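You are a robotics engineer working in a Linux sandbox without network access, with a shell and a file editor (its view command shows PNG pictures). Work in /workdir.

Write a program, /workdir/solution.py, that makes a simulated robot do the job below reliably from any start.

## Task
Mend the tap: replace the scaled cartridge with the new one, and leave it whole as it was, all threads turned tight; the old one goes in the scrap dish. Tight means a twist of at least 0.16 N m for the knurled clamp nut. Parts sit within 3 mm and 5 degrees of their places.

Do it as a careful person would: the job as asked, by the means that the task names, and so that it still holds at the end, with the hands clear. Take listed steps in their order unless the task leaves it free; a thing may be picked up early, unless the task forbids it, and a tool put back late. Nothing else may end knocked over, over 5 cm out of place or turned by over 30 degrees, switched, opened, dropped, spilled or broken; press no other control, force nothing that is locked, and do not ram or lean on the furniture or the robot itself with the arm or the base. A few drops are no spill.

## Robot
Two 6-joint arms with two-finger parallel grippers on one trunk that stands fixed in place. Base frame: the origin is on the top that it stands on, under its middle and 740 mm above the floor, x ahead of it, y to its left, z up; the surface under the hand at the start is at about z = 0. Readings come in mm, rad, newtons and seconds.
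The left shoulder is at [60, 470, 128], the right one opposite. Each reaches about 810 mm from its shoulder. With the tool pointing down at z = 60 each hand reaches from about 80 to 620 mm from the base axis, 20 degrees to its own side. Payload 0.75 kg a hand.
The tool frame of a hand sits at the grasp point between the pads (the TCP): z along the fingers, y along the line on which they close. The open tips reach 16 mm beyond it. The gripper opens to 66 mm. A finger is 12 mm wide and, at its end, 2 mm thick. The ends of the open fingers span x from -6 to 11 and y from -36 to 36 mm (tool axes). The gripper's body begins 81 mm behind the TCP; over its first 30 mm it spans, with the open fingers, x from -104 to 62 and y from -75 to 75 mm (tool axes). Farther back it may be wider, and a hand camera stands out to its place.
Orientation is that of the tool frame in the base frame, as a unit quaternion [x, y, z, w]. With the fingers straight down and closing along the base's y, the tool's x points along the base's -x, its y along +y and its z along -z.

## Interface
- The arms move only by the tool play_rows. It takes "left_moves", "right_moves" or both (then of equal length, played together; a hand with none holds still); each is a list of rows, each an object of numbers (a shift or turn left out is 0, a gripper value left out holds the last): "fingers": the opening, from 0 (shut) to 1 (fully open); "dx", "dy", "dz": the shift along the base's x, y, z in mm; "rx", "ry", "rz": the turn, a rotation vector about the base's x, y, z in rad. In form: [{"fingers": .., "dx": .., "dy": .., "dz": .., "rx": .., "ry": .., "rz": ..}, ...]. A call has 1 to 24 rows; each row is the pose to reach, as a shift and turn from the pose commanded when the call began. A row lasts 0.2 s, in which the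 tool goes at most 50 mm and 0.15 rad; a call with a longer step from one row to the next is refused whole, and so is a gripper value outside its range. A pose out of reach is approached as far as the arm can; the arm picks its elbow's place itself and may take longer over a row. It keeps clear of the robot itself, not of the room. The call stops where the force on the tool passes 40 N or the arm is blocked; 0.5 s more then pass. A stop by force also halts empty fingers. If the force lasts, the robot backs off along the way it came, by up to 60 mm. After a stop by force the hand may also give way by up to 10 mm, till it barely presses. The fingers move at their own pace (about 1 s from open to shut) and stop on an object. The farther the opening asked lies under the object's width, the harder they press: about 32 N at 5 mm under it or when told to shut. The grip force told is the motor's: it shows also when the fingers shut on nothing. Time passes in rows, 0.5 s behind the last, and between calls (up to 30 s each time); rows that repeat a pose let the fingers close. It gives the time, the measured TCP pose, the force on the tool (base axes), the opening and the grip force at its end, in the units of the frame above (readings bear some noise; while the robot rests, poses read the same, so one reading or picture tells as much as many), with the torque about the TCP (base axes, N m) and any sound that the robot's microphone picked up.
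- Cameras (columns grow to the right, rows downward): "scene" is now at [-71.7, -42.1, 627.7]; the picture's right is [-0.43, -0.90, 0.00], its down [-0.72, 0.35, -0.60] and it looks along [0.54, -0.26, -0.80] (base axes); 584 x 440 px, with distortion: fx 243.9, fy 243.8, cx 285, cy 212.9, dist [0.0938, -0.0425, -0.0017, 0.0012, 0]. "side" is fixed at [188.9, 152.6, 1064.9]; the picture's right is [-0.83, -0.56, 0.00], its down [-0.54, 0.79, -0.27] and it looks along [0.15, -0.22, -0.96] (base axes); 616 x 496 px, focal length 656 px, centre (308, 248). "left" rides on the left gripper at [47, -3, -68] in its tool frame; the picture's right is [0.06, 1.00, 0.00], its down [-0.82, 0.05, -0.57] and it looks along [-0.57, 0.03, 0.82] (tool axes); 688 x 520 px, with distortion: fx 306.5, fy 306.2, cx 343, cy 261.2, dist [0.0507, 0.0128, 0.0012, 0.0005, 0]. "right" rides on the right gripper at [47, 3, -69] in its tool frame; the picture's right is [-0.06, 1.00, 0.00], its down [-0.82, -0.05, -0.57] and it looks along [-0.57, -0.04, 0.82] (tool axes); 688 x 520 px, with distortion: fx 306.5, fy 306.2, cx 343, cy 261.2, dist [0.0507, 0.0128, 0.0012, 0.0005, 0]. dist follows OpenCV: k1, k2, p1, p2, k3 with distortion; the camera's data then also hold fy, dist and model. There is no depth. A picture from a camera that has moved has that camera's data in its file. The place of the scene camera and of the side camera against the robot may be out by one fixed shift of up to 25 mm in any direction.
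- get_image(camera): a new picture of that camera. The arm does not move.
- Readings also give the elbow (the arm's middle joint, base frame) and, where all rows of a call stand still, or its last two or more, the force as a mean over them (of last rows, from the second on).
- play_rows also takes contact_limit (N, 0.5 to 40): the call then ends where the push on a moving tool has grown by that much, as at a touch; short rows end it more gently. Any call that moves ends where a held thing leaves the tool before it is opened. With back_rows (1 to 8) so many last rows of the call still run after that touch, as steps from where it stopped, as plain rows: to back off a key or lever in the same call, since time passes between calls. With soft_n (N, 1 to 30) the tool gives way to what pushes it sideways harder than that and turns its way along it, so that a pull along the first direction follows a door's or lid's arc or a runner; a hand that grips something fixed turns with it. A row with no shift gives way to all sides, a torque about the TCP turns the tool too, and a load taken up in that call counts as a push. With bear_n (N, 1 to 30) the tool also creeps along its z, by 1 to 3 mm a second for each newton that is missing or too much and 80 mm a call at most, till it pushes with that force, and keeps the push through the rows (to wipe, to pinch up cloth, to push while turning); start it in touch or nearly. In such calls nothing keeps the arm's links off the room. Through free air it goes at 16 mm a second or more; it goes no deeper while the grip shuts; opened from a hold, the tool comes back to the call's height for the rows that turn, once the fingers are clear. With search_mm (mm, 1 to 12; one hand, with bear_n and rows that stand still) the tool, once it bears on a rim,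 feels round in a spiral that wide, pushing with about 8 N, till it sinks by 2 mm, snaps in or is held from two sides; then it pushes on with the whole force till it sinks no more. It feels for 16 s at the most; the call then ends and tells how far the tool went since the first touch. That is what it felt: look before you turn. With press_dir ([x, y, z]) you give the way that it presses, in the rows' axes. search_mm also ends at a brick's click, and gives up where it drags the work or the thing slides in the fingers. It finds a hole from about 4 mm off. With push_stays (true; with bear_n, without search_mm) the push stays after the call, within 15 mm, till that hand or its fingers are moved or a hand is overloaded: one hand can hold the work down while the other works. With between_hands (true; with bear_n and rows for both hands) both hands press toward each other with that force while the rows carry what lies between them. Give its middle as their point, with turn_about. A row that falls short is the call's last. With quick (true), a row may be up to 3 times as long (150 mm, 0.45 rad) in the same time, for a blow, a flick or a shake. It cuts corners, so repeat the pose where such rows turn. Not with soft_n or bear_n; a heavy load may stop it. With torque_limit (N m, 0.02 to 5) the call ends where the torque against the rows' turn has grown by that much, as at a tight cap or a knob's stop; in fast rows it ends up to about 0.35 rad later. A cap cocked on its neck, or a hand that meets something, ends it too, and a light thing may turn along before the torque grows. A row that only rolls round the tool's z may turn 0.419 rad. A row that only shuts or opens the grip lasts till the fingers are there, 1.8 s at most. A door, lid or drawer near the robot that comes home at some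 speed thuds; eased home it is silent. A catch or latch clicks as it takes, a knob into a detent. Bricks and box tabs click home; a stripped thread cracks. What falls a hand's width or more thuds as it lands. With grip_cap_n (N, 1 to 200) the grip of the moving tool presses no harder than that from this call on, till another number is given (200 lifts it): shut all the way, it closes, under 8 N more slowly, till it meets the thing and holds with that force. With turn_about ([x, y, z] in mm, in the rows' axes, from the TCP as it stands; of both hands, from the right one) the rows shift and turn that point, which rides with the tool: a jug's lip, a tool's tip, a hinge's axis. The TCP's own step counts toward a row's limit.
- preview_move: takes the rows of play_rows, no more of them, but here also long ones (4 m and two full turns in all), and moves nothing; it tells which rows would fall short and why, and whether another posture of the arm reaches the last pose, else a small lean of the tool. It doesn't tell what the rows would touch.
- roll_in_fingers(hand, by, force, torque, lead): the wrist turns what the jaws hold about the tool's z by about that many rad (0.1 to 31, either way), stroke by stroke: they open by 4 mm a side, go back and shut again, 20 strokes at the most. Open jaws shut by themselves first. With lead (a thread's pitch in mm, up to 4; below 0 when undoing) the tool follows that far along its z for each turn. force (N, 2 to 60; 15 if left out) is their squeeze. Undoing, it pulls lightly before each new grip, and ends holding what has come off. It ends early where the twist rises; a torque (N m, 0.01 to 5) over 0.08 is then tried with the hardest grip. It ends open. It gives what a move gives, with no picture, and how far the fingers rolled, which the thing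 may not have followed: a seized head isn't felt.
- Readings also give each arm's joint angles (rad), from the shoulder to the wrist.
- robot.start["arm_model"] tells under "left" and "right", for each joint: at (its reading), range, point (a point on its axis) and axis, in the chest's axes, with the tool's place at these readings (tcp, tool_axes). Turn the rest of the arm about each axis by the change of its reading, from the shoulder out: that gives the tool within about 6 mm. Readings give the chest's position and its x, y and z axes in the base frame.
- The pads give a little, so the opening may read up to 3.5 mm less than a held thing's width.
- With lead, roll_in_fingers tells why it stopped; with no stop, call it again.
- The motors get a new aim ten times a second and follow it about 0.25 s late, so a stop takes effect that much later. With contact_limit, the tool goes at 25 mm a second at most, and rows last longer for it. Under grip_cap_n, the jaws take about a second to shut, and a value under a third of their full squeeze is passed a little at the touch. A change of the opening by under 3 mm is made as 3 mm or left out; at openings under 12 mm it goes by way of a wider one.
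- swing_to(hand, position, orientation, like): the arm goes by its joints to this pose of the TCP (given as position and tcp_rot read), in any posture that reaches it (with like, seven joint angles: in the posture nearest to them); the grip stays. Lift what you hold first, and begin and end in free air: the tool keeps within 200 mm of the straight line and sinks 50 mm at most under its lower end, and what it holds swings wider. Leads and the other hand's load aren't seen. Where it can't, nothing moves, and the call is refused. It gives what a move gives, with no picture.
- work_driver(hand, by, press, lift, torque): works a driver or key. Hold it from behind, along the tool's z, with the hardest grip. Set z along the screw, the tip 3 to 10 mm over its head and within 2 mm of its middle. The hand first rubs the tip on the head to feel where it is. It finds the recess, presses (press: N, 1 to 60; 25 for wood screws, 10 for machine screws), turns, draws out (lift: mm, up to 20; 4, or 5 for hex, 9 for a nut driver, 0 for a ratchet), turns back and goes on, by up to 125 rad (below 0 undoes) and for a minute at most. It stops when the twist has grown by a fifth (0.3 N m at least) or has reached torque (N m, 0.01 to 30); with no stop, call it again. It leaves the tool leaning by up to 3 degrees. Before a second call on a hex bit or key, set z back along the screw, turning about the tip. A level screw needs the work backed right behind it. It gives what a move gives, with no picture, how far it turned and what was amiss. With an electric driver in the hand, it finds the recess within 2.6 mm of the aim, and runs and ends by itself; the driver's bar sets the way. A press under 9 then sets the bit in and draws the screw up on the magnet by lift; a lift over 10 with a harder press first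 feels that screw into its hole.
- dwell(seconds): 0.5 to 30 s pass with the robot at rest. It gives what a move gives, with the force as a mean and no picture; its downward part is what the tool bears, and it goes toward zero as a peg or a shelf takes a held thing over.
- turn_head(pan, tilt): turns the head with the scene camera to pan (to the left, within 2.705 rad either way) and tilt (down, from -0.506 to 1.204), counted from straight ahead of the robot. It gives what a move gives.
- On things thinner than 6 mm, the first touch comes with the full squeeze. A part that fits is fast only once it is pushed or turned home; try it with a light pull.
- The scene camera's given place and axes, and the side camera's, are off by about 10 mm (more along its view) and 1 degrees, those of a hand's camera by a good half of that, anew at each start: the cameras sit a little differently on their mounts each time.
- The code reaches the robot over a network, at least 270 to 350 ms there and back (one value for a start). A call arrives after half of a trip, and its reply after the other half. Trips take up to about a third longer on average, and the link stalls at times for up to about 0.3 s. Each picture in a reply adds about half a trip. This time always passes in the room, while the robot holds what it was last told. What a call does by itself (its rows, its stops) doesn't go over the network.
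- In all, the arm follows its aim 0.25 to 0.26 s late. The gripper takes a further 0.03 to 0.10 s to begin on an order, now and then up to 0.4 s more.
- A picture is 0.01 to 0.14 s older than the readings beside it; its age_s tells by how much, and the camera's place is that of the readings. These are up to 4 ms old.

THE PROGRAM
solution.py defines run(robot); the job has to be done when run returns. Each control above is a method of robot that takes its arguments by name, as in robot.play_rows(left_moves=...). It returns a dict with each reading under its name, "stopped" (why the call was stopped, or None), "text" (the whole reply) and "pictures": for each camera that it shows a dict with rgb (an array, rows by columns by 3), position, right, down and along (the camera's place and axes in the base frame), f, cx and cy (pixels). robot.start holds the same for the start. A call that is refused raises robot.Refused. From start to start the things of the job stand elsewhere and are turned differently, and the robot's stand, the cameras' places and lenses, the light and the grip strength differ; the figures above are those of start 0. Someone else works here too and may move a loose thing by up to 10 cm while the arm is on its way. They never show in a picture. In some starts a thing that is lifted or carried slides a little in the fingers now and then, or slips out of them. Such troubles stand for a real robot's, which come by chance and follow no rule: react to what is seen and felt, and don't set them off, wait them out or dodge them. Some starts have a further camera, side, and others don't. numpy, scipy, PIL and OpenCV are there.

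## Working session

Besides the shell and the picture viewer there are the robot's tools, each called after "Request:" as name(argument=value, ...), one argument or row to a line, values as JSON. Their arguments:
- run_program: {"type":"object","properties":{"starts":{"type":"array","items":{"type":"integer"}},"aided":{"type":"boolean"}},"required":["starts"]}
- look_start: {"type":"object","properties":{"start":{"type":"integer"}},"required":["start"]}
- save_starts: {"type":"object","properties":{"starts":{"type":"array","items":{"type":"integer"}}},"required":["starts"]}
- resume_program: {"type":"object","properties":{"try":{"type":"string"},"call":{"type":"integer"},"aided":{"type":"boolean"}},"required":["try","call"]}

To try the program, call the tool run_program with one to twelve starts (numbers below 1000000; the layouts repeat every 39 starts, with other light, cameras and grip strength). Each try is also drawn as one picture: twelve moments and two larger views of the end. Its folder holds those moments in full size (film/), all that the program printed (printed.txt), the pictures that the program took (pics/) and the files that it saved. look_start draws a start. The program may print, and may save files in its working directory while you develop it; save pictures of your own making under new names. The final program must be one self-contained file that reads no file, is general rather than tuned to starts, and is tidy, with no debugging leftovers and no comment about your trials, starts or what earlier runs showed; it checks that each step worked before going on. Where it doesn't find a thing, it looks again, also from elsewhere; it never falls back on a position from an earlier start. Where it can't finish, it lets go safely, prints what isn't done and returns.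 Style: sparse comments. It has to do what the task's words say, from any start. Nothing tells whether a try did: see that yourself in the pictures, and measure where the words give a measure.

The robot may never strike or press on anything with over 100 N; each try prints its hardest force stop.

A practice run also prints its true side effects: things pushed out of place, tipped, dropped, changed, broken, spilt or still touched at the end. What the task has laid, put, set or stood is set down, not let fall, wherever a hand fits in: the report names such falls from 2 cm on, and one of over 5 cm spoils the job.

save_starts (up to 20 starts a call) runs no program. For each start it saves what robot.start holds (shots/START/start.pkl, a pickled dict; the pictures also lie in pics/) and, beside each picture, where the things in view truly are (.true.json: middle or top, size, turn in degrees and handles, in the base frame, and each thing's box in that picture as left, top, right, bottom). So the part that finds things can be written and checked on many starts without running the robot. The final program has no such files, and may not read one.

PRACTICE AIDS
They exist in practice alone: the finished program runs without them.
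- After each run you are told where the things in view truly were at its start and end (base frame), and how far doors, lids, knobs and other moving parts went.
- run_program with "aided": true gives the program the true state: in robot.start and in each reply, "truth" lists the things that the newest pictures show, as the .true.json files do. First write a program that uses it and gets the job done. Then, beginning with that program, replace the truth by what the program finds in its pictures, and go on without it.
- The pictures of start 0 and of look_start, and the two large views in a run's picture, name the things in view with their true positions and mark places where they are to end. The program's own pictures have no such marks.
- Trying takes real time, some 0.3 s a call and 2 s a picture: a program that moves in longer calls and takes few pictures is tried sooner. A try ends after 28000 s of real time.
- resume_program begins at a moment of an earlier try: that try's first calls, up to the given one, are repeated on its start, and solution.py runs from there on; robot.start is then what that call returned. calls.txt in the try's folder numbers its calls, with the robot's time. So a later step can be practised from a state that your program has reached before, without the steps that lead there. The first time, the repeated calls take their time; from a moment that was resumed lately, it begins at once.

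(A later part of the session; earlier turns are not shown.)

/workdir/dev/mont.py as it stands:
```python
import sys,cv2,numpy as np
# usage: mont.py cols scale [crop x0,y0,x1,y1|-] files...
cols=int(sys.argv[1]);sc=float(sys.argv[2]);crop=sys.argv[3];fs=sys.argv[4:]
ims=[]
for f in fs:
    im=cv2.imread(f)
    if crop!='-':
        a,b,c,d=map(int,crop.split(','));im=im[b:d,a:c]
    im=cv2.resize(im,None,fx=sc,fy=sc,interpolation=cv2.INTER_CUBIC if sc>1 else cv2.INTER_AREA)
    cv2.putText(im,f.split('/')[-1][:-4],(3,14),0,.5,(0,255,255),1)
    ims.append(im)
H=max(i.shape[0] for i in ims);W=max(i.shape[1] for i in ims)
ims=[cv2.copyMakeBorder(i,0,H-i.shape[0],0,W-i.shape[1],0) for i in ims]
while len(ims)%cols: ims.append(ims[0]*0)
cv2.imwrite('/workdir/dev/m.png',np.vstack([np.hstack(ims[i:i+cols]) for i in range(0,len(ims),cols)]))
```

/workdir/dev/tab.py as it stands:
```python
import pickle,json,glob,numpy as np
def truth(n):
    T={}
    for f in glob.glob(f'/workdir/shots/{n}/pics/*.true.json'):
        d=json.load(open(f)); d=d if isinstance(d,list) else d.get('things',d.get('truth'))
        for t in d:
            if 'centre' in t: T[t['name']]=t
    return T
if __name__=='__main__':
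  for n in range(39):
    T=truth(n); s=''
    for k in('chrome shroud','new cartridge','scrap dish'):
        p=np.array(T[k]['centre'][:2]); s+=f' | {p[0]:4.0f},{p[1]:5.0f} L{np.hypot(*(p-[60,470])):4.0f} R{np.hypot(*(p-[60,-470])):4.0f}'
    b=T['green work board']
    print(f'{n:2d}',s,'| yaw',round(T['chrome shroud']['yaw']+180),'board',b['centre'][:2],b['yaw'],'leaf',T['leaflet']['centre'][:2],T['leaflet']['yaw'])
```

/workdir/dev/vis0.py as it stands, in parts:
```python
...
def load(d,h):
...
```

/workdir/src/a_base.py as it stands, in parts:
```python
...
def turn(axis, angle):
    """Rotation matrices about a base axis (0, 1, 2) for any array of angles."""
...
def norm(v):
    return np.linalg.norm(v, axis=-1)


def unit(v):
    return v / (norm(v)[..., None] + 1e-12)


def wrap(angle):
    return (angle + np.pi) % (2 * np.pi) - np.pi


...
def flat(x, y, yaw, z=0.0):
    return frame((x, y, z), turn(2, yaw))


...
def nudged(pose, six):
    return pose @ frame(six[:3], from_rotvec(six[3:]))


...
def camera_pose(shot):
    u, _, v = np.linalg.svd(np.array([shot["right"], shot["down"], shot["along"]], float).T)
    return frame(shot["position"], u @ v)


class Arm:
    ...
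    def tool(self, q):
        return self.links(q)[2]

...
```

View /workdir/dev/m.png

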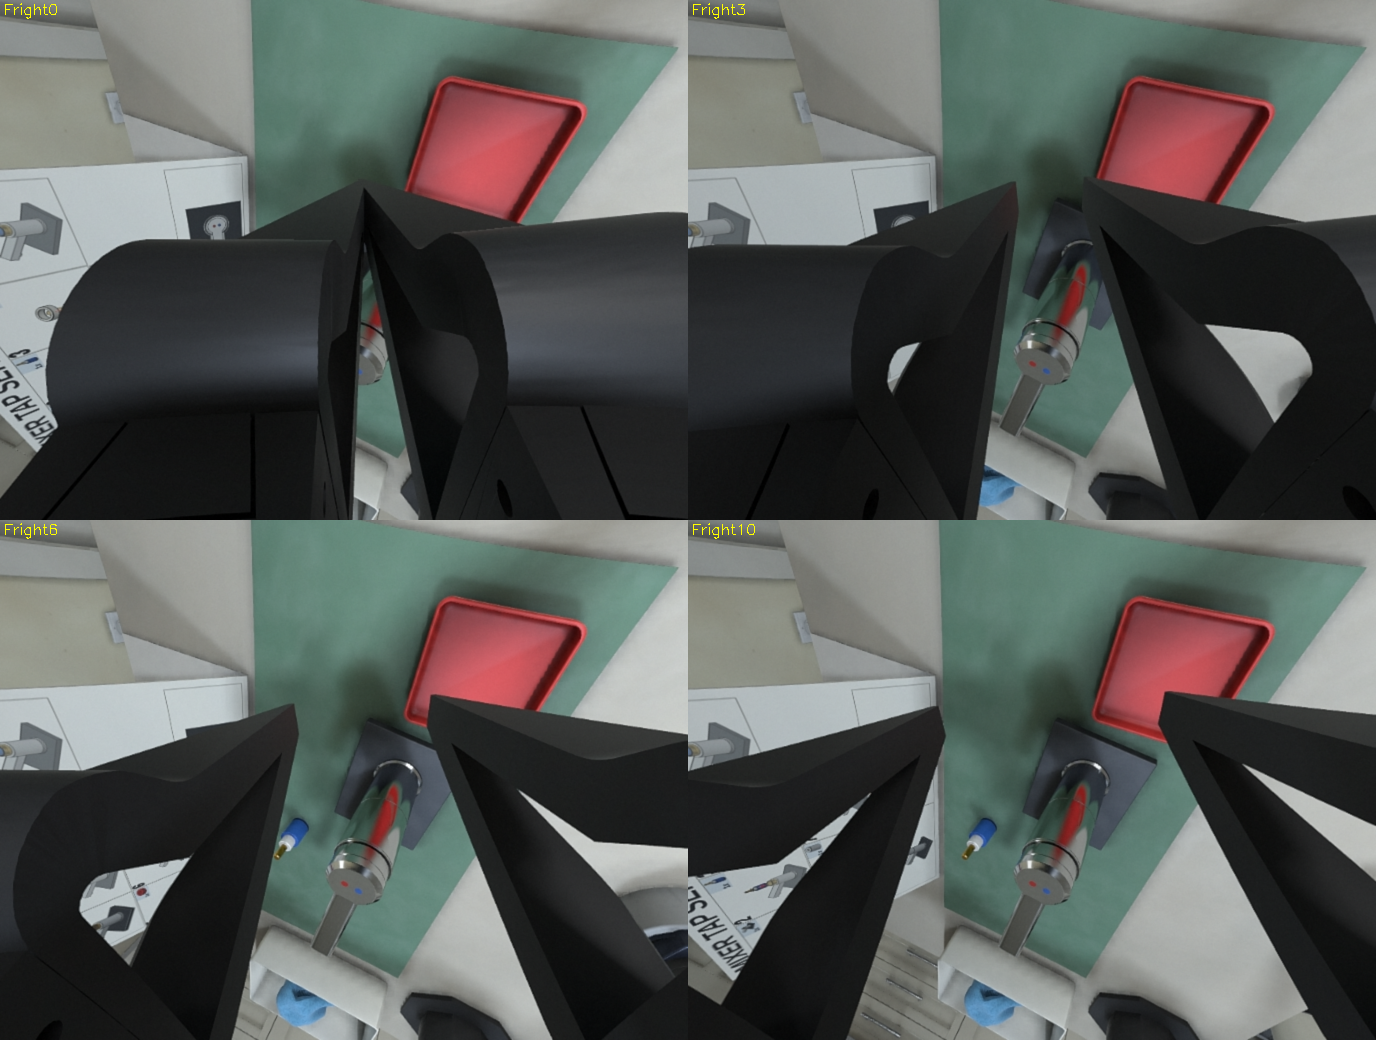

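```bash
cd /workdir && sed -i "s/,'leaf',T\['leaflet'\]\['centre'\]\[:2\],T\['leaflet'\]\['yaw'\])/,pickle.load(open(f'shots\/{n}\/start.pkl','rb'))['chest position'])/" dev/tab.py && python3 dev/tab.py; python3 dev/an6.py 2>&1 | head -0; cd dev && python3 - <<'E'
import pickle
s=pickle.load(open('/workdir/shots/5/start.pkl','rb'))
print([k for k in s]); print({k:v for k,v in s['pictures']['scene'].items() if k!='rgb'})
E
```

```text
 0  |  324,  -67 L 598 R 482 |  447,   86 L 545 R 677 |  285, -200 L 707 R 351 | yaw 84 board [365.0, 50.0] -90.0 [0.1, 0.2, 128.0]
 1  |  321,   88 L 463 R 616 |  427,  -55 L 641 R 554 |  285, -200 L 707 R 351 | yaw 56 board [365.0, 50.0] -90.0 [0.0, 0.1, 128.1]
 2  |  319,   33 L 508 R 566 |  463, -222 L 801 R 473 |  275, -286 L 786 R 283 | yaw 56 board [358.0, -37.0] -91.0 [0.0, -0.1, 128.0]
 3  |  400,   59 L 533 R 629 |  336,  -75 L 611 R 482 |  240, -179 L 673 R 342 | yaw 118 board [337.0, 65.0] -94.0 [0.1, 0.1, 128.0]
 4  |  244,  -14 L 518 R 492 |  383, -250 L 789 R 391 |  269, -301 L 799 R 269 | yaw 93 board [327.0, -45.0] -85.0 [0.1, -0.1, 127.9]
 5  |  363,   14 L 547 R 571 |  451, -149 L 732 R 506 |  272, -179 L 683 R 360 | yaw 69 board [350.0, 72.0] -89.0 [0.0, -0.1, 128.0]
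 6  |  373,  -66 L 621 R 511 |  464, -207 L 788 R 482 |  271, -288 L 787 R 279 | yaw 52 board [353.0, -39.0] -90.0 [-0.0, -0.1, 127.9]
 7  |  346,   33 L 522 R 579 |  453,  -93 L 687 R 545 |  268, -220 L 721 R 325 | yaw 74 board [336.0, 33.0] -87.0 [-0.2, 0.1, 128.0]
 8  |  359,   98 L 477 R 642 |  445,  -39 L 638 R 578 |  259, -180 L 680 R 352 | yaw 106 board [339.0, 70.0] -90.0 [0.1, -0.2, 127.9]
 9  |  346,   85 L 480 R 624 |  332,  -22 L 562 R 524 |  245, -177 L 673 R 347 | yaw 118 board [341.0, 67.0] -94.0 [0.1, 0.1, 128.1]
10  |  344,  128 L 445 R 662 |  391, -141 L 695 R 467 |  268, -185 L 687 R 353 | yaw 56 board [348.0, 65.0] -90.0 [0.1, -0.0, 128.1]
11  |  353,   72 L 494 R 616 |  359, -126 L 667 R 456 |  245, -189 L 684 R 336 | yaw 114 board [339.0, 56.0] -93.0 [0.1, 0.1, 127.9]
12  |  259,   84 L 434 R 589 |  416, -136 L 703 R 488 |  278, -190 L 695 R 355 | yaw 93 board [347.0, 63.0] -87.0 [-0.2, 0.1, 128.0]
13  |  308,   41 L 496 R 568 |  439, -135 L 714 R 506 |  238, -239 L 731 R 292 | yaw 125 board [335.0, 5.0] -94.0 [0.0, -0.0, 128.0]
14  |  270,   94 L 431 R 602 |  390,  -79 L 641 R 512 |  275, -195 L 699 R 349 | yaw 83 board [332.0, 62.0] -85.0 [-0.0, -0.1, 128.0]
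15  |  297,   16 L 512 R 541 |  360, -100 L 644 R 476 |  271, -199 L 701 R 343 | yaw 53 board [355.0, 49.0] -91.0 [-0.1, 0.1, 128.1]
16  |  378, -128 L 677 R 467 |  451, -270 L 837 R 439 |  254, -315 L 809 R 248 | yaw 76 board [344.0, -68.0] -92.0 [0.1, -0.1, 127.9]
17  |  377,  115 L 476 R 665 |  442,  -35 L 633 R 579 |  285, -200 L 707 R 351 | yaw 47 board [365.0, 50.0] -90.0 [-0.1, -0.0, 127.9]
18  |  284,  -59 L 574 R 468 |  399, -173 L 727 R 451 |  269, -215 L 716 R 330 | yaw 84 board [341.0, 38.0] -88.0 [-0.0, 0.2, 128.1]
['stopped', 'text', 't', 'left_position', 'left_tcp_rot', 'left_wrist_force', 'left_moment', 'left_gripper_width', 'left_finger_force', 'left_joint angles', 'left_elbow', 'right_position', 'right_tcp_rot', 'right_wrist_force', 'right_moment', 'right_gripper_width', 'right_finger_force', 'right_joint angles', 'right_elbow', 'chest position', 'chest axes', 'head pan, tilt', 'pictures', 'arm_model']
{'position': array([-63.7,   2. , 626. ]), 'right': array([ 0.0204, -0.9998,  0.    ]), 'down': array([-0.8113, -0.0165, -0.5843]), 'along': array([ 0.5842,  0.0119, -0.8115]), 'f': 259.5, 'cx': 285.0, 'cy': 212.9, 'fy': 259.3, 'dist': array([ 0.0938, -0.0425, -0.0017,  0.0012,  0.    ]), 'model': 'radial', 'age_s': 0.028}Traceback (most recent call last):
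  File "/workdir/dev/tab.py", line 14, in <module>
    b=T['green work board']
      ~^^^^^^^^^^^^^^^^^^^^
KeyError: 'green work board'
```

```bash
cd /workdir && sed -i "s/b=T\['green work board'\]/b=T.get('green work board',dict(centre=[0,0],yaw=0))/; s/,pickle.load(open(f'shots\/{n}\/start.pkl','rb'))\['chest position'\])/,[k for k in T if 'board' in k])/" dev/tab.py && python3 dev/tab.py | tail -20
```

```text
19  |  267, -133 L 638 R 395 |  367, -144 L 686 R 448 |  233, -286 L 776 R 253 | yaw 87 board [0, 0] 0 []
20  |  275,  -20 L 535 R 499 |  358, -165 L 701 R 426 |  253, -189 L 687 R 341 | yaw 71 board [341.0, 58.0] -92.0 ['green work board']
21  |  342,   55 L 502 R 596 |  364, -134 L 676 R 453 |  272, -258 L 758 R 300 | yaw 89 board [355.0, -9.0] -91.0 ['green work board']
22  |  340,   14 L 535 R 559 |  484, -162 L 761 R 524 |  277, -249 L 751 R 310 | yaw 80 board [341.0, 6.0] -86.0 ['green work board']
23  |  351,  -80 L 622 R 487 |  441, -191 L 763 R 472 |  257, -373 L 866 R 220 | yaw 92 board [331.0, -121.0] -88.0 ['green work board']
24  |  295,  -95 L 612 R 443 |  462, -139 L 730 R 521 |  263, -321 L 817 R 252 | yaw 85 board [342.0, -71.0] -90.0 ['green work board']
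25  |  341,   -7 L 554 R 542 |  426, -189 L 754 R 461 |  274, -221 L 723 R 328 | yaw 138 board [355.0, 29.0] -90.0 ['green work board']
26  |  308,  115 L 433 R 635 |  398, -133 L 691 R 477 |  278, -188 L 693 R 356 | yaw 108 board [349.0, 65.0] -88.0 ['green work board']
27  |  336,   78 L 479 R 614 |  368, -123 L 668 R 464 |  279, -235 L 738 R 321 | yaw 116 board [357.0, 16.0] -89.0 ['green work board']
28  |  395,   26 L 556 R 599 |  413, -173 L 734 R 461 |  283, -217 L 722 R 337 | yaw 67 board [361.0, 33.0] -90.0 ['green work board']
29  |  313,   72 L 472 R 598 |  438, -146 L 723 R 498 |  250, -217 L 713 R 316 | yaw 35 board [337.0, 31.0] -92.0 ['green work board']
30  |  268,   50 L 469 R 560 |  330,  -98 L 629 R 460 |  256, -204 L 702 R 330 | yaw 54 board [335.0, 46.0] -90.0 ['green work board']
31  |  328,   54 L 495 R 589 |  346,  -93 L 631 R 473 |  233, -206 L 698 R 316 | yaw 40 board [330.0, 38.0] -94.0 ['green work board']
32  |  401,   80 L 518 R 647 |  375,  -37 L 597 R 535 |  277, -193 L 698 R 352 | yaw 94 board [360.0, 56.0] -91.0 ['green work board']
33  |  351,  -44 L 591 R 516 |  444, -160 L 738 R 494 |  267, -228 L 728 R 318 | yaw 115 board [345.0, 23.0] -90.0 ['green work board']
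34  |  264,  -67 L 574 R 452 |  361, -170 L 707 R 425 |  267, -214 L 715 R 329 | yaw 103 board [333.0, 40.0] -87.0 ['green work board']
35  |  336,  106 L 457 R 639 |  477,  -30 L 651 R 606 |  278, -199 L 704 R 348 | yaw 57 board [354.0, 52.0] -89.0 ['green work board']
36  |  395,   98 L 501 R 659 |  333,  -84 L 618 R 473 |  285, -200 L 707 R 351 | yaw 125 board [365.0, 50.0] -90.0 ['green work board']
37  |  272,  111 L 417 R 618 |  408,  -70 L 642 R 530 |  260, -180 L 680 R 352 | yaw 82 board [347.0, 68.0] -92.0 ['green work board']
38  |  407,   93 L 512 R 661 |  455,  -31 L 638 R 591 |  279, -222 L 726 R 331 | yaw 140 board [360.0, 28.0] -90.0 ['green work board']
```

```bash
cd /workdir && cat > dev/col.py <<'E'
import pickle,glob,numpy as np,cv2
np.set_printoptions(precision=2,suppress=True,linewidth=200)
def board(rgb):
    c=cv2.blur(rgb.astype(np.float32),(5,5))[::4,::4].reshape(-1,3); c=c[c.mean(1)>45]
    g=(c[:,1]-(c[:,0]+c[:,2])/2)/c.mean(1)
    m=(g>0.17)&(c[:,1]>c[:,2])
    return np.median(c[m],0),m.mean(),np.median(g[m]),np.median(g[~m])
for d in ('0','22','10'):
    for f in sorted(glob.glob(f'runs/011_start{d}/[lr]*.pkl'))[::4]:
        print(f[-18:],*[np.round(v,2) for v in board(pickle.load(open(f,'rb'))['pic']['rgb'])])
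for n in range(39):
    s=pickle.load(open(f'shots/{n}/start.pkl','rb'))
    print(n,*[(c,*[np.round(v,2).tolist() if i else v.astype(int).tolist() for i,v in enumerate(board(s['pictures'][c]['rgb']))]) for c in('scene','right')])
E
python3 dev/col.py 2>&1 | cut -c1-200 | sed 's/0000[0-9]*//g; s/9999[0-9]*//g'; python3 dev/mont.py 4 0.6 - shots/{19,3,8,13,21,28,33,38}/pics/*scene.png
```

```text
_start0/left00.pkl [ 84.64 115.24 106.4 ] 0.42 0.18 0.01
_start0/left04.pkl [ 80.4  109.28 101.16] 0.5 0.19 0.01
_start0/left08.pkl [ 97.8  132.42 123.  ] 0.32 0.18 0.01
Traceback (most recent call last):
  File "/workdir/dev/col.py", line 10, in <module>
    print(f[-18:],*[np.round(v,2) for v in board(pickle.load(open(f,'rb'))['pic']['rgb'])])
                                                 ~~~~~~~~~~~~~~~~~~~~~~~~~^^^^^^^
TypeError: tuple indices must be integers or slices, not str
```

View /workdir/dev/m.png

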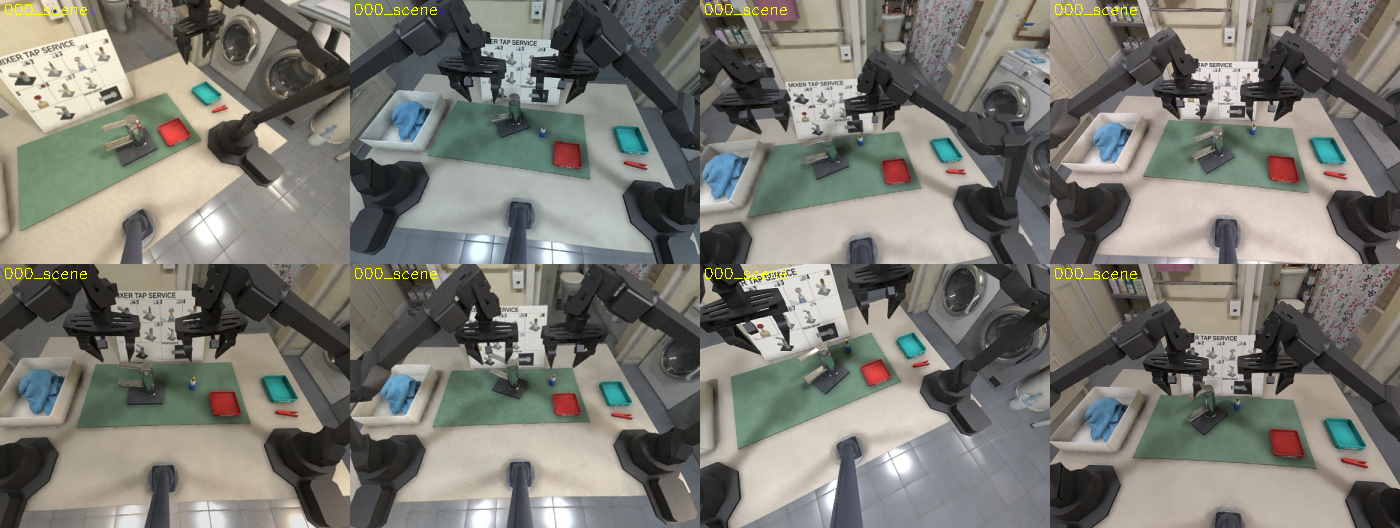

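```bash
cd /workdir && sed -i 's#\[lr\]\*.pkl#[lr][ei]*.pkl#; s/g>0.17/g>0.11/' dev/col.py && python3 - <<'E'
import re,subprocess
s=open('dev/col.py').read()
s=s[:s.index('for n in range')]+'''for n in range(39):
    s=pickle.load(open(f'shots/{n}/start.pkl','rb'))
    o=''
    for c in('scene','right','left'):
        b,m,g,h=board(s['pictures'][c]['rgb']); o+=f' | {b[1]:4.0f} {b[0]/b[1]:.2f} {b[2]/b[1]:.2f} m{m:.2f} g{g:.2f} {h:5.2f}'
    print(f'{n:2d}',o)
'''
open('dev/col.py','w').write(s)
E
python3 dev/col.py 2>&1 | cut -c1-200
```

```text
_start0/left00.pkl [ 86.08 116.58 107.88] 0.51 0.18 0.01
_start0/left04.pkl [ 81.56 110.8  102.44] 0.6 0.18 0.01
_start0/left08.pkl [ 98.44 133.16 123.96] 0.37 0.18 0.01
start0/right00.pkl [71.12 93.26 83.1 ] 0.25 0.2 0.02
start0/right04.pkl [ 76.32 101.76  92.32] 0.35 0.2 0.02
start0/right08.pkl [70.32 92.88 83.08] 0.28 0.2 0.02
start0/right12.pkl [ 86.36 115.64 104.6 ] 0.41 0.19 0.02
start22/left00.pkl [71.16 88.2  73.28] 0.54 0.21 0.03
tart22/right00.pkl [ 92.04 112.6   97.28] 0.43 0.18 0.0
tart22/right04.pkl [79.92 98.64 84.52] 0.48 0.18 0.0
tart22/right08.pkl [ 88.96 108.96  94.44] 0.38 0.18 0.0
start10/left00.pkl [115.86 142.24 125.8 ] 0.42 0.17 0.0
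tart10/right00.pkl [115.22 150.92 136.  ] 0.48 0.18 0.02
tart10/right04.pkl [114.04 150.   136.08] 0.59 0.18 0.02
tart10/right08.pkl [112.76 148.28 134.12] 0.56 0.18 0.02
 0  |  120 0.76 0.91 m0.09 g0.19  0.01 |  116 0.75 0.91 m0.20 g0.19  0.02 |  127 0.74 0.93 m0.25 g0.18  0.01
 1  |   99 0.81 0.83 m0.09 g0.19  0.01 |  105 0.81 0.83 m0.42 g0.19  0.02 |  105 0.82 0.82 m0.38 g0.20  0.03
 2  |  119 0.79 0.88 m0.10 g0.18  0.00 |  136 0.80 0.87 m0.39 g0.18  0.01 |  140 0.82 0.87 m0.32 g0.17 -0.00
 3  |  113 0.74 0.90 m0.09 g0.21  0.03 |  112 0.82 0.89 m0.35 g0.16 -0.01 |  125 0.81 0.89 m0.41 g0.17 -0.01
 4  |   96 0.79 0.82 m0.10 g0.22  0.03 |  118 0.74 0.86 m0.38 g0.22  0.04 |  102 0.79 0.84 m0.15 g0.21  0.03
 5  |  129 0.77 0.86 m0.10 g0.21  0.02 |  125 0.82 0.85 m0.39 g0.17 -0.01 |  130 0.84 0.85 m0.41 g0.17 -0.00
 6  |  106 0.80 0.85 m0.10 g0.20  0.01 |  115 0.83 0.88 m0.36 g0.16 -0.01 |  125 0.81 0.88 m0.43 g0.17  0.00
 7  |  113 0.80 0.86 m0.09 g0.19  0.01 |  120 0.82 0.85 m0.38 g0.18  0.00 |  116 0.80 0.86 m0.45 g0.19  0.01
 8  |  123 0.79 0.88 m0.09 g0.19  0.01 |  118 0.74 0.91 m0.33 g0.19  0.02 |  104 0.80 0.87 m0.40 g0.18  0.00
 9  |  129 0.81 0.86 m0.09 g0.18  0.01 |  130 0.79 0.85 m0.15 g0.19  0.00 |  118 0.83 0.84 m0.39 g0.18  0.01
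10  |  172 0.79 0.90 m0.07 g0.17  0.01 |  161 0.77 0.91 m0.08 g0.18  0.01 |  147 0.81 0.88 m0.31 g0.17  0.00
11  |  119 0.85 0.84 m0.11 g0.17 -0.02 |  124 0.80 0.83 m0.15 g0.18 -0.01 |  132 0.82 0.86 m0.35 g0.18  0.01
12  |  125 0.78 0.90 m0.07 g0.18  0.00 |  123 0.78 0.89 m0.09 g0.19  0.02 |  123 0.84 0.83 m0.39 g0.19  0.01
13  |  129 0.83 0.88 m0.08 g0.16 -0.01 |  121 0.79 0.86 m0.35 g0.17 -0.00 |  124 0.84 0.84 m0.37 g0.18  0.00
14  |  108 0.78 0.85 m0.10 g0.21  0.02 |  113 0.74 0.90 m0.36 g0.21  0.03 |  115 0.84 0.83 m0.37 g0.19  0.01
15  |  118 0.79 0.87 m0.13 g0.20  0.02 |  121 0.81 0.88 m0.35 g0.18  0.00 |  132 0.80 0.88 m0.36 g0.18  0.01
16  |  143 0.80 0.88 m0.09 g0.18 -0.00 |  124 0.79 0.87 m0.29 g0.18  0.01 |  142 0.84 0.84 m0.12 g0.18  0.00
17  |  106 0.79 0.90 m0.09 g0.17 -0.01 |  113 0.81 0.94 m0.37 g0.13 -0.04 |  127 0.82 0.88 m0.42 g0.16 -0.01
18  |  127 0.80 0.86 m0.09 g0.19  0.01 |  118 0.80 0.88 m0.22 g0.18  0.00 |  132 0.80 0.87 m0.20 g0.18  0.01
19  |  144 0.83 0.80 m0.12 g0.22  0.02 |  120 0.79 0.80 m0.22 g0.21  0.02 |  145 0.83 0.80 m0.12 g0.21  0.03
20  |  109 0.79 0.86 m0.10 g0.19  0.01 |  104 0.77 0.88 m0.27 g0.19  0.02 |  112 0.76 0.88 m0.23 g0.20  0.03
21  |  102 0.79 0.83 m0.11 g0.21  0.02 |  128 0.80 0.84 m0.41 g0.20  0.02 |  100 0.86 0.81 m0.43 g0.19  0.01
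22  |  102 0.82 0.84 m0.13 g0.18 -0.00 |  108 0.80 0.87 m0.39 g0.18  0.00 |   84 0.80 0.83 m0.43 g0.21  0.03
23  |  161 0.84 0.83 m0.11 g0.18  0.01 |  134 0.76 0.88 m0.27 g0.20  0.03 |  168 0.80 0.86 m0.05 g0.19  0.02
24  |  130 0.81 0.86 m0.10 g0.18  0.01 |  138 0.80 0.85 m0.28 g0.18 -0.00 |  151 0.81 0.88 m0.13 g0.17  0.00
25  |  114 0.80 0.88 m0.10 g0.18 -0.00 |  132 0.81 0.85 m0.33 g0.17 -0.01 |  120 0.78 0.88 m0.40 g0.19  0.01
26  |  132 0.80 0.86 m0.11 g0.18  0.01 |  135 0.82 0.86 m0.13 g0.17 -0.02 |  139 0.79 0.92 m0.25 g0.16 -0.01
27  |  138 0.84 0.81 m0.09 g0.19 -0.00 |  136 0.78 0.82 m0.14 g0.17 -0.02 |  161 0.86 0.83 m0.34 g0.17  0.00
28  |  118 0.78 0.86 m0.08 g0.20  0.02 |  120 0.78 0.87 m0.36 g0.20  0.02 |  130 0.79 0.88 m0.45 g0.19  0.01
29  |  107 0.79 0.91 m0.11 g0.16 -0.02 |  112 0.79 0.90 m0.12 g0.17 -0.01 |  116 0.75 0.93 m0.41 g0.18  0.01
30  |  158 0.81 0.88 m0.10 g0.17 -0.00 |  137 0.83 0.85 m0.34 g0.16 -0.01 |  120 0.83 0.83 m0.31 g0.19  0.01
31  |  105 0.79 0.82 m0.10 g0.21  0.03 |  119 0.79 0.83 m0.34 g0.20  0.02 |  118 0.81 0.83 m0.44 g0.20  0.03
32  |  108 0.77 0.89 m0.12 g0.19  0.01 |  140 0.79 0.88 m0.39 g0.18  0.01 |  151 0.81 0.87 m0.39 g0.17  0.00
33  |  130 0.80 0.87 m0.10 g0.19  0.00 |  149 0.79 0.86 m0.30 g0.19  0.01 |  121 0.79 0.87 m0.45 g0.19  0.01
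34  |  111 0.81 0.82 m0.11 g0.21  0.02 |  124 0.77 0.86 m0.21 g0.19  0.00 |  115 0.82 0.86 m0.22 g0.18  0.01
35  |  152 0.82 0.85 m0.09 g0.18  0.01 |  134 0.85 0.82 m0.13 g0.17 -0.01 |  147 0.87 0.80 m0.34 g0.18  0.01
36  |  122 0.88 0.82 m0.12 g0.16 -0.03 |  116 0.80 0.86 m0.41 g0.18  0.01 |  132 0.77 0.89 m0.40 g0.19  0.02
37  |  147 0.85 0.86 m0.08 g0.15 -0.02 |  136 0.82 0.90 m0.09 g0.16 -0.01 |  144 0.79 0.92 m0.29 g0.16 -0.01
38  |  110 0.80 0.86 m0.11 g0.18  0.00 |  144 0.79 0.86 m0.38 g0.18  0.01 |  149 0.81 0.86 m0.37 g0.18  0.01
```

```bash
cd /workdir && cat > src/b_see.py <<'E'


BOARD_TOP = 8.0
BOARD_HALF = np.array([165.0, 340.0])
BOARD_COLOUR = np.array([96.0, 120.0, 103.0], np.float32)
PLATE_TOP = 21.7
PLATE_HALF = np.array([74.8, 59.8])
AXIS_ON_PLATE = -20.0
# Outline of a finger as its camera sees it: tool x, distance from the pad, tool z.
FINGER = np.array([[24.0, 70.0, -30.0], [24.0, 20.0, -30.0], [8.0, 0.0, 16.0], [-2.7, 0.0, 16.0], [-13.0, 0.0, -50.0]])


def greenness(rgb):
    return rgb[..., 1] - (rgb[..., 0] + rgb[..., 2]) / 2


def sample(image, uv):
    shape = uv.shape[:-1]
    uv = uv.reshape(-1, 2).astype(np.float32)
    grid = np.resize(uv, (len(uv) // 4096 + 1, min(4096, len(uv) + 1), 2))
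    values = cv2.remap(image, grid, None, cv2.INTER_LINEAR, borderMode=cv2.BORDER_REPLICATE)
    return values.reshape((-1,) + image.shape[2:])[:len(uv)].reshape(shape + image.shape[2:])


def grid(*axes):
    return np.stack(np.meshgrid(*axes, indexing="ij"), -1)


class Picture:
    """A picture in colours scaled to those of the board, with the camera's model."""

    def __init__(self, shot, arm=None):
        self.shot, self.arm = shot, arm
        if arm:
            self.reading, self.width = arm.reading, arm.width
        rgb = cv2.GaussianBlur(shot["rgb"].astype(np.float32), (0, 0), 0.8)
        some = rgb[::4, ::4].reshape(-1, 3)
        level = some.mean(1)
        board = some[(level > 45) & (greenness(some) > 0.11 * level) & (some[:, 1] > some[:, 2])]
        self.rgb = rgb * BOARD_COLOUR / np.median(board, 0) if len(board) > 200 else rgb
        self.green = greenness(self.rgb)
        self.grey = self.rgb.mean(2)
        self.free = np.ones(self.grey.shape, np.float32)
        self.camera = camera_pose(shot)

    def project(self, points, camera=None):
        camera = self.camera if camera is None else camera
        p = (points - camera[:3, 3]) @ camera[:3, :3]
        depth = np.maximum(p[..., 2], 1.0)
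        x, y = p[..., 0] / depth, p[..., 1] / depth
        k1, k2, p1, p2, k3 = self.shot["dist"]
        r = np.minimum(x * x + y * y, 3.0)
        a = 1 + r * (k1 + r * (k2 + r * k3))
        return np.stack([self.shot["f"] * (x * a + 2 * p1 * x * y + p2 * (r + 2 * x * x)) + self.shot["cx"],
                         self.shot["fy"] * (y * a + p1 * (r + 2 * y * y) + 2 * p2 * x * y) + self.shot["cy"]], -1)

    def shows(self, uv):
        return sample(self.free, uv) > 0.5

    def mask_fingers(self, mount):
        free = np.zeros(self.grey.shape, np.uint8)
        free[3:-3, 3:-3] = 1
        if self.arm:
            for side in (-1, 1):
                corners = finger_outline(self.width, side)
                line = np.concatenate([np.linspace(a, b, 8) for a, b in zip(corners, corners[1:])])
                uv = np.clip(self.project(line, mount), -2000, 2000)
                uv = np.r_[uv, [[uv[-1, 0], 2000], [side * 2000, 2000], [side * 2000, uv[0, 1]]]].astype(np.int32)
                cv2.fillPoly(free, [uv], 0)
                cv2.polylines(free, [uv], True, 0, 5)
        self.free = free.astype(np.float32)

    def normals(self, points, outward, along, camera):
        """Pixels of edge points, and the edge's normals in the picture."""
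        uv = self.project(points, camera)
        normal = unit(self.project(points + 0.2 * along, camera) - uv)[:, ::-1] * (1, -1)
        side = np.sign(((self.project(points + 0.2 * outward, camera) - uv) * normal).sum(1))
        return uv, normal * side[:, None]

    def find_edges(self, channel, uv, normal, reach, least):
        """The strongest rise of a channel along each normal, and the grey before and behind it."""
        steps = np.arange(-np.ceil(reach.max()) - 3, np.ceil(reach.max()) + 3.1, 0.5)
        line = uv[:, None] + normal[:, None] * steps[:, None]
        along = normal[:, None, ::-1] * (1, -1)
        profile = np.mean([sample(channel, line + along * k) for k in range(-2, 3)], 0)
        rise, steps = profile[:, 6:] - profile[:, :-6], steps[3:-3]
        best = np.where(np.abs(steps) <= reach[:, None], rise, -np.inf).argmax(1)
        a, b, c = (rise[np.arange(len(uv)), best + k] for k in (-1, 0, 1))
        found = uv + normal * (steps[best] + 0.25 * np.clip((a - c) / np.minimum(a - 2 * b + c, -1e-6), -2, 2))[:, None]
        good = (b > least) & (b >= a) & (b >= c)
        return found, good, sample(self.grey, found - 2.5 * normal), sample(self.grey, found + 2.5 * normal)

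    def find_rectangle(self, half, height, green_inside, yaws):
        """Searches the work top for a rectangle that is green only inside, or only outside."""
        step = 3.0
        spots = grid(np.arange(60, 660, step), np.arange(-560, 560, step), [height])[:, :, 0]
        uv = self.project(spots)
        rgb = sample(self.rgb, uv)
        level = rgb.mean(-1) + 5
        green = np.clip(greenness(rgb) / level / 0.08 - 1, -1, 1)
        if not green_inside:
            plain = (np.ptp(rgb, axis=-1) < 0.45 * level) & (level < 135)
            green = np.where((green < 0) & ~plain, -0.1, green)
        green = (green * self.shows(uv)).astype(np.float32)
        span = np.arange(-np.ceil(norm(half) / step) - 6, np.ceil(norm(half) / step) + 7) * step
        best = (-1.0, None)
        for yaw in yaws:
            inside = (half - np.abs(grid(span, span) @ turn(2, yaw)[:2, :2])).min(-1)
            kernel = np.clip(inside / step, -1, 1) * (np.abs(inside) < 15) * (1 if green_inside else -1)
            score = cv2.filter2D(green, -1, (kernel / np.abs(kernel).sum()).astype(np.float32),
                                 borderType=cv2.BORDER_CONSTANT)
            if score.max() > best[0]:
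                best = score.max(), np.r_[spots.reshape(-1, 3)[score.argmax(), :2], yaw]
        return best


def finger_outline(width, side):
    return (FINGER + (0, width / 2, 0)) * (1, side, 1)


def rectangle_outline(half, top, eye, count):
    """Points, outward and edge directions of the outline of a slab on the board, seen from eye."""
    points, outward = [], []
    for out in np.array([(1, 0), (0, 1), (-1, 0), (0, -1)]):
        line = half * (out + np.linspace(-0.96, 0.96, count)[:, None] * out[::-1])
        points.append(np.c_[line, np.full(count, BOARD_TOP if (eye[:2] - half * out) @ out > 0 else top)])
        outward += [np.r_[out, 0]] * count
    return np.vstack(points), np.array(outward), np.cross(UP, outward)


class Survey:
    """Kalman filter of the joints' offsets, the cameras' mounts and the places of board and tap."""

    OFFSET = {"left": slice(0, 6), "right": slice(12, 18)}
    MOUNT = {"left": slice(6, 12), "right": slice(18, 24)}
    HEAD, BOARD, PLATE, SWAY = slice(24, 30), slice(30, 33), slice(33, 36), slice(36, 42)
    HAND_DOUBT = [0.025] * 6 + [7.0] * 3 + [0.007] * 3
    DOUBT = np.array(HAND_DOUBT * 2 + [20.0] * 3 + [0.02] * 3 + [60.0, 60.0, 0.3] * 2 + [8e-4] * 6)

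    def __init__(self):
        self.x = np.zeros(len(self.DOUBT))
        self.cov = np.diag(self.DOUBT**2)

    @property
    def board(self):
        return flat(*self.x[self.BOARD])

    @property
    def tap(self):
        return flat(*self.x[self.PLATE]) @ flat(AXIS_ON_PLATE, 0, 0)

    def doubt_tap(self, mm):
        self.cov[self.PLATE, self.PLATE] += np.diag([mm, mm, mm / 100])**2

    def mount(self, arm, x=None):
        return nudged(arm.given_mount, (self.x if x is None else x)[self.MOUNT[arm.side]])

    def cameras(self, picture, x):
        """The camera's pose in the base, and in the frames of the things it is checked on."""
        arm = picture.arm
        if arm:
            mount = self.mount(arm, x)
            camera = arm.tool(picture.reading + x[self.OFFSET[arm.side]] + x[self.SWAY]) @ mount
        else:
            mount = camera = nudged(camera_pose(picture.shot), x[self.HEAD])
        return {"base": camera, "fingers": mount, "board": np.linalg.inv(flat(*x[self.BOARD])) @ camera,
                "plate": np.linalg.inv(flat(*x[self.PLATE])) @ camera}

    def place(self, picture):
        cameras = self.cameras(picture, self.x)
        picture.camera = cameras["base"]
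        picture.mask_fingers(cameras["fingers"])
        return cameras

    def outline(self, picture, thing, camera):
        if thing == "board":
            points, outward, along = rectangle_outline(BOARD_HALF, BOARD_TOP, camera[:3, 3], 40)
            return points, -outward, along
        if thing == "plate":
            return rectangle_outline(PLATE_HALF, PLATE_TOP, camera[:3, 3], 25)
        points, outward, along = [], [], []
        for side in (-1, 1):
            corners = finger_outline(picture.width, side)
            for i, first, last, out in ((1, 0.7, 0.95, (1, 0, 0)), (2, 0.2, 0.8, (0, -side, 0)), (3, 0.08, 0.55, (0, -side, 0))):
                way = corners[i + 1] - corners[i]
                points += list(corners[i] + np.linspace(first, last, 6)[:, None] * way)
                outward += [out] * 6
                along += [unit(way)] * 6
        return np.array(points), np.array(outward, float), np.array(along)

    def misses(self, picture, marks):
        """How far the marked points lie from where they are seen, and how that changes with the state."""
        def at(x):
            cameras = self.cameras(picture, x)
            return np.concatenate([((picture.project(points, cameras[thing]) - uv) * normal).sum(1)
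                                   for thing, (points, uv, normal) in marks.items()])
        miss, steps = at(self.x), 1e-3 * self.DOUBT
        return miss, np.array([at(self.x + step) - miss for step in np.diag(steps)]).T / steps

    def correct(self, picture, marks, prior, noise):
        mean, cov = prior
        for _ in range(3):
            miss, jac = self.misses(picture, marks)
            weight = 1 / (noise**2 + 2 * miss**2)
            known = np.linalg.inv(cov)
            self.cov = np.linalg.inv(known + jac.T @ (weight[:, None] * jac))
            self.x = self.x - self.cov @ (jac.T @ (weight * miss) + known @ (self.x - mean))

    def marks(self, picture, things, least_reach):
        """Edges found near where the things' outlines should be, and the share of each that agrees."""
        cameras, marks, shares = self.place(picture), {}, {}
        for thing in things:
            points, outward, along = self.outline(picture, thing, cameras[thing])
            uv, normal = picture.normals(points, outward, along, cameras[thing])
            jac = self.misses(picture, {thing: (points, uv, normal)})[1]
            reach = np.clip(3 * np.sqrt(((jac @ self.cov) * jac).sum(1)), least_reach, 25)
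            if thing == "fingers":
                found, good, before, _ = picture.find_edges(np.minimum(picture.grey, 95), uv, normal, reach, 14)
                shown, good = np.ones(len(uv), bool), good & (before < 70)
            else:
                found, good, before, behind = picture.find_edges(picture.green, uv, normal, reach, 6)
                shown = picture.shows(uv) & picture.shows(found)
                good &= shown & (before > (0.3 if thing == "plate" else 0.9) * behind)
            marks[thing] = points[good], found[good], normal[good]
            shares[thing] = (good & (norm(found - uv) < 1.5)).sum(), shown.sum()
        return marks, shares

    def update(self, picture, things=("board", "plate"), guess=None):
        """Takes in a picture. Returns how many outline points of each thing agree, of how many in view."""
        self.x[self.SWAY] = self.cov[self.SWAY] = self.cov[:, self.SWAY] = 0
        self.cov[self.SWAY, self.SWAY] = np.diag(self.DOUBT[self.SWAY]**2)
        prior = self.x.copy(), self.cov.copy()
        if guess:
            self.place(picture)
            marks = {}
            for thing, pose in guess.items():
                camera = np.linalg.inv(flat(*pose)) @ picture.camera
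                points, outward, along = self.outline(picture, thing, camera)
                marks[thing] = (points, *picture.normals(points, outward, along, camera))
            self.correct(picture, marks, prior, 25.0)
        for least_reach, noise in ((6, 6.0), (4, 3.0), (3, 1.5), (2.5, 1.0)):
            self.correct(picture, self.marks(picture, things, least_reach)[0], prior, noise)
        if picture.arm:
            picture.arm.offset = self.x[self.OFFSET[picture.arm.side]] + self.x[self.SWAY]
        return self.marks(picture, things, 2.5)[1]

    def search_plate(self, picture):
        self.place(picture)
        yaws = self.x[self.PLATE][2] + np.radians(np.arange(-90, 90, 4))
        return picture.find_rectangle(PLATE_HALF, (BOARD_TOP + PLATE_TOP) / 2, False, yaws)
E
cat > dev/lib.py <<'E'
import sys,glob,pickle,json,time
_src=''.join(open(f).read() for f in sorted(glob.glob('/workdir/src/*.py')))
exec(compile(_src,'/workdir/dev/all.py','exec')); open('/workdir/dev/all.py','w').write(_src)
np.set_printoptions(precision=2,suppress=True,linewidth=200)
class Fake:
    def __init__(s,start): s.start=start
def draw(pic,uvs,name=None,scale=1):
    im=np.clip(pic.rgb,0,255).astype(np.uint8)[...,::-1].copy()
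    im[pic.free<.5,0]=110
    im=cv2.resize(im,None,fx=scale,fy=scale,interpolation=cv2.INTER_CUBIC)
    for uv,c in uvs:
        for u in np.clip(uv.reshape(-1,2),-9,5000): cv2.circle(im,tuple((((u+.5)*scale-.5)*8).astype(int).tolist()),6,c,-1,cv2.LINE_AA,3)
    if name: cv2.imwrite(name,im)
    return im
def tile(ims,cols,name='/workdir/dev/m.png',scale=1):
    H=max(i.shape[0] for i in ims);W=max(i.shape[1] for i in ims)
    ims=[cv2.copyMakeBorder(i,0,H-i.shape[0],0,W-i.shape[1],0) for i in ims]
    while len(ims)%cols: ims.append(ims[0]*0)
    cv2.imwrite(name,cv2.resize(np.vstack([np.hstack(ims[i:i+cols]) for i in range(0,len(ims),cols)]),None,fx=scale,fy=scale,interpolation=cv2.INTER_AREA))
def shots_truth(n):
    T={}
    for f in glob.glob(f'/workdir/shots/{n}/pics/*.true.json'):
        d=json.load(open(f)); d=d if isinstance(d,list) else d.get('things',d.get('truth'))
        for t in d:
            if 'centre' in t: T[t['name']]=t
    return T
E
cat > dev/t1.py <<'E'
from lib import *
for n in range(39):
    st=pickle.load(open(f'/workdir/shots/{n}/start.pkl','rb'));T=shots_truth(n)
    S=Survey();p=Picture(st['pictures']['scene']);t0=time.time()
    S.place(p)
    sb,b=p.find_rectangle(BOARD_HALF,BOARD_TOP,True,np.radians(np.arange(-30,31,2)))
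    sp,q=S.search_plate(p)
    S.x[S.BOARD]=b;S.x[S.PLATE]=q
    sh=S.update(p,guess=dict(board=b,plate=q))
    yaw=np.radians(T['chrome shroud']['yaw']+180);c=np.array(T['chrome shroud']['centre'][:2])+20*np.array([np.cos(yaw),np.sin(yaw)])
    print(n,round(sb,2),round(sp,2),[tuple(map(int,v)) for v in sh.values()],'plate err',S.x[S.PLATE][:2]-c,round(np.degrees(wrap(2*(S.x[S.PLATE][2]-yaw))/2),1),'head',S.x[S.HEAD][:3].round(),round(time.time()-t0,1))
E
cd dev && python3 t1.py
```

```text
0 0.62 0.67 [(159, 160), (84, 100)] plate err [ 7.89 -2.35] -0.9 head [ -0.  -4. -11.] 0.7
1 0.73 0.65 [(157, 160), (76, 100)] plate err [ 15.27 -16.1 ] -0.1 head [-1. -6. -7.] 0.6
2 0.48 0.63 [(156, 160), (76, 100)] plate err [ 0.07 -8.13] -0.7 head [-0.  5. 10.] 0.7
3 0.63 0.56 [(143, 160), (73, 100)] plate err [-10.46  14.64] -0.5 head [-1.  2.  6.] 0.7
4 0.61 0.66 [(160, 160), (80, 100)] plate err [  9.77 -15.9 ] 0.3 head [2. 1. 6.] 0.7
5 0.75 0.66 [(125, 160), (82, 100)] plate err [ -1.49 -11.65] -0.7 head [ 0. -1. -2.] 0.7
6 0.51 0.65 [(154, 160), (76, 100)] plate err [-6.39  4.64] -0.4 head [-1.  6. 12.] 0.7
7 0.48 0.65 [(154, 160), (79, 100)] plate err [21.72 -8.34] -0.2 head [  1. -10. -18.] 0.7
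8 0.7 0.65 [(138, 160), (71, 100)] plate err [0.43 0.8 ] -0.8 head [ 0. -4. -4.] 0.7
9 0.68 0.66 [(136, 160), (81, 100)] plate err [-7.71 19.01] -0.2 head [ 2. -7. -7.] 0.7
10 0.64 0.65 [(157, 160), (77, 100)] plate err [10.67  2.45] 1.2 head [ 2. -3. -7.] 0.6
11 0.7 0.62 [(152, 160), (71, 100)] plate err [-4.11  6.11] 0.4 head [-0. -0. -4.] 0.6
12 0.73 0.68 [(150, 160), (76, 100)] plate err [-0.74 -2.99] 0.4 head [-1.  5.  3.] 0.6
13 0.68 0.66 [(158, 160), (77, 100)] plate err [17.33 -7.08] -0.7 head [ 1. -7. -3.] 0.6
14 0.72 0.63 [(149, 160), (78, 100)] plate err [ 2.65 -9.75] -1.3 head [-0.  4.  8.] 0.6
15 0.67 0.68 [(156, 160), (77, 100)] plate err [ 3.86 14.  ] 0.3 head [  2. -10. -11.] 0.6
16 0.72 0.62 [(153, 160), (71, 100)] plate err [ 1.38 -1.7 ] -1.1 head [ 1. -4. -3.] 0.7
17 0.74 0.67 [(153, 160), (73, 100)] plate err [ -0.01 -13.84] -0.0 head [-1.  2.  1.] 0.7
18 0.63 0.64 [(160, 160), (81, 100)] plate err [14.29  1.75] 0.5 head [ 1. -1. -8.] 0.7
19 0.62 0.63 [(160, 160), (80, 100)] plate err [ 3.08 15.37] 0.7 head [-1.  3.  7.] 0.6
20 0.77 0.68 [(160, 160), (80, 100)] plate err [-8.13  5.39] -1.0 head [-1. -1. -4.] 0.6
21 0.76 0.65 [(150, 160), (80, 100)] plate err [-5.66 18.72] 0.3 head [-1.  0.  2.] 0.6
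22 0.55 0.71 [(152, 160), (79, 100)] plate err [16.36  5.03] 0.9 head [  4. -10. -18.] 0.7
23 0.66 0.6 [(151, 160), (70, 100)] plate err [-10.76   1.79] 0.1 head [-1.  3.  6.] 0.7
24 0.7 0.68 [(157, 160), (82, 100)] plate err [-10.41 -16.39] -0.4 head [ 2. -2. -6.] 0.6
25 0.75 0.73 [(122, 160), (79, 100)] plate err [ -2.18 -13.1 ] 0.4 head [ 1. -3. -2.] 0.6
26 0.67 0.7 [(160, 160), (77, 100)] plate err [ -0.53 -10.34] 0.0 head [ 2. -3. -8.] 0.6
27 0.51 0.57 [(146, 160), (76, 100)] plate err [ 0.37 12.13] -0.2 head [ 1. -5. -0.] 0.7
28 0.68 0.64 [(153, 160), (81, 100)] plate err [ 2.47 -2.52] -0.6 head [1. 7. 8.] 0.7
29 0.63 0.69 [(154, 160), (80, 100)] plate err [ 9.16 -8.96] 0.5 head [ -1.  -8. -13.] 0.7
30 0.73 0.68 [(158, 160), (76, 100)] plate err [ 2.75 -0.5 ] -0.6 head [1. 2. 0.] 0.6
31 0.77 0.62 [(154, 160), (76, 100)] plate err [-8.53  2.8 ] -0.2 head [-0.  7.  6.] 0.7
32 0.78 0.63 [(154, 160), (71, 100)] plate err [11.91 -0.81] 0.5 head [-1. -4. -3.] 0.7
33 0.56 0.58 [(150, 160), (69, 100)] plate err [-18.37  13.56] -0.2 head [-2.  0.  3.] 0.7
34 0.79 0.65 [(160, 160), (84, 100)] plate err [-4.16  7.59] 1.4 head [-2. -3. -6.] 0.7
35 0.54 0.64 [(152, 160), (77, 100)] plate err [-7.3  -6.33] -0.4 head [-1.  8. 12.] 0.7
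36 0.59 0.57 [(150, 160), (70, 100)] plate err [-15.78   1.11] -0.1 head [-1. 11. 13.] 0.7
37 0.75 0.67 [(156, 160), (78, 100)] plate err [-12.82  -6.48] 0.5 head [2. 6. 8.] 0.7
38 0.78 0.73 [(153, 160), (80, 100)] plate err [15.88 -6.55] -1.5 head [ 1. -2. -3.] 0.6
```

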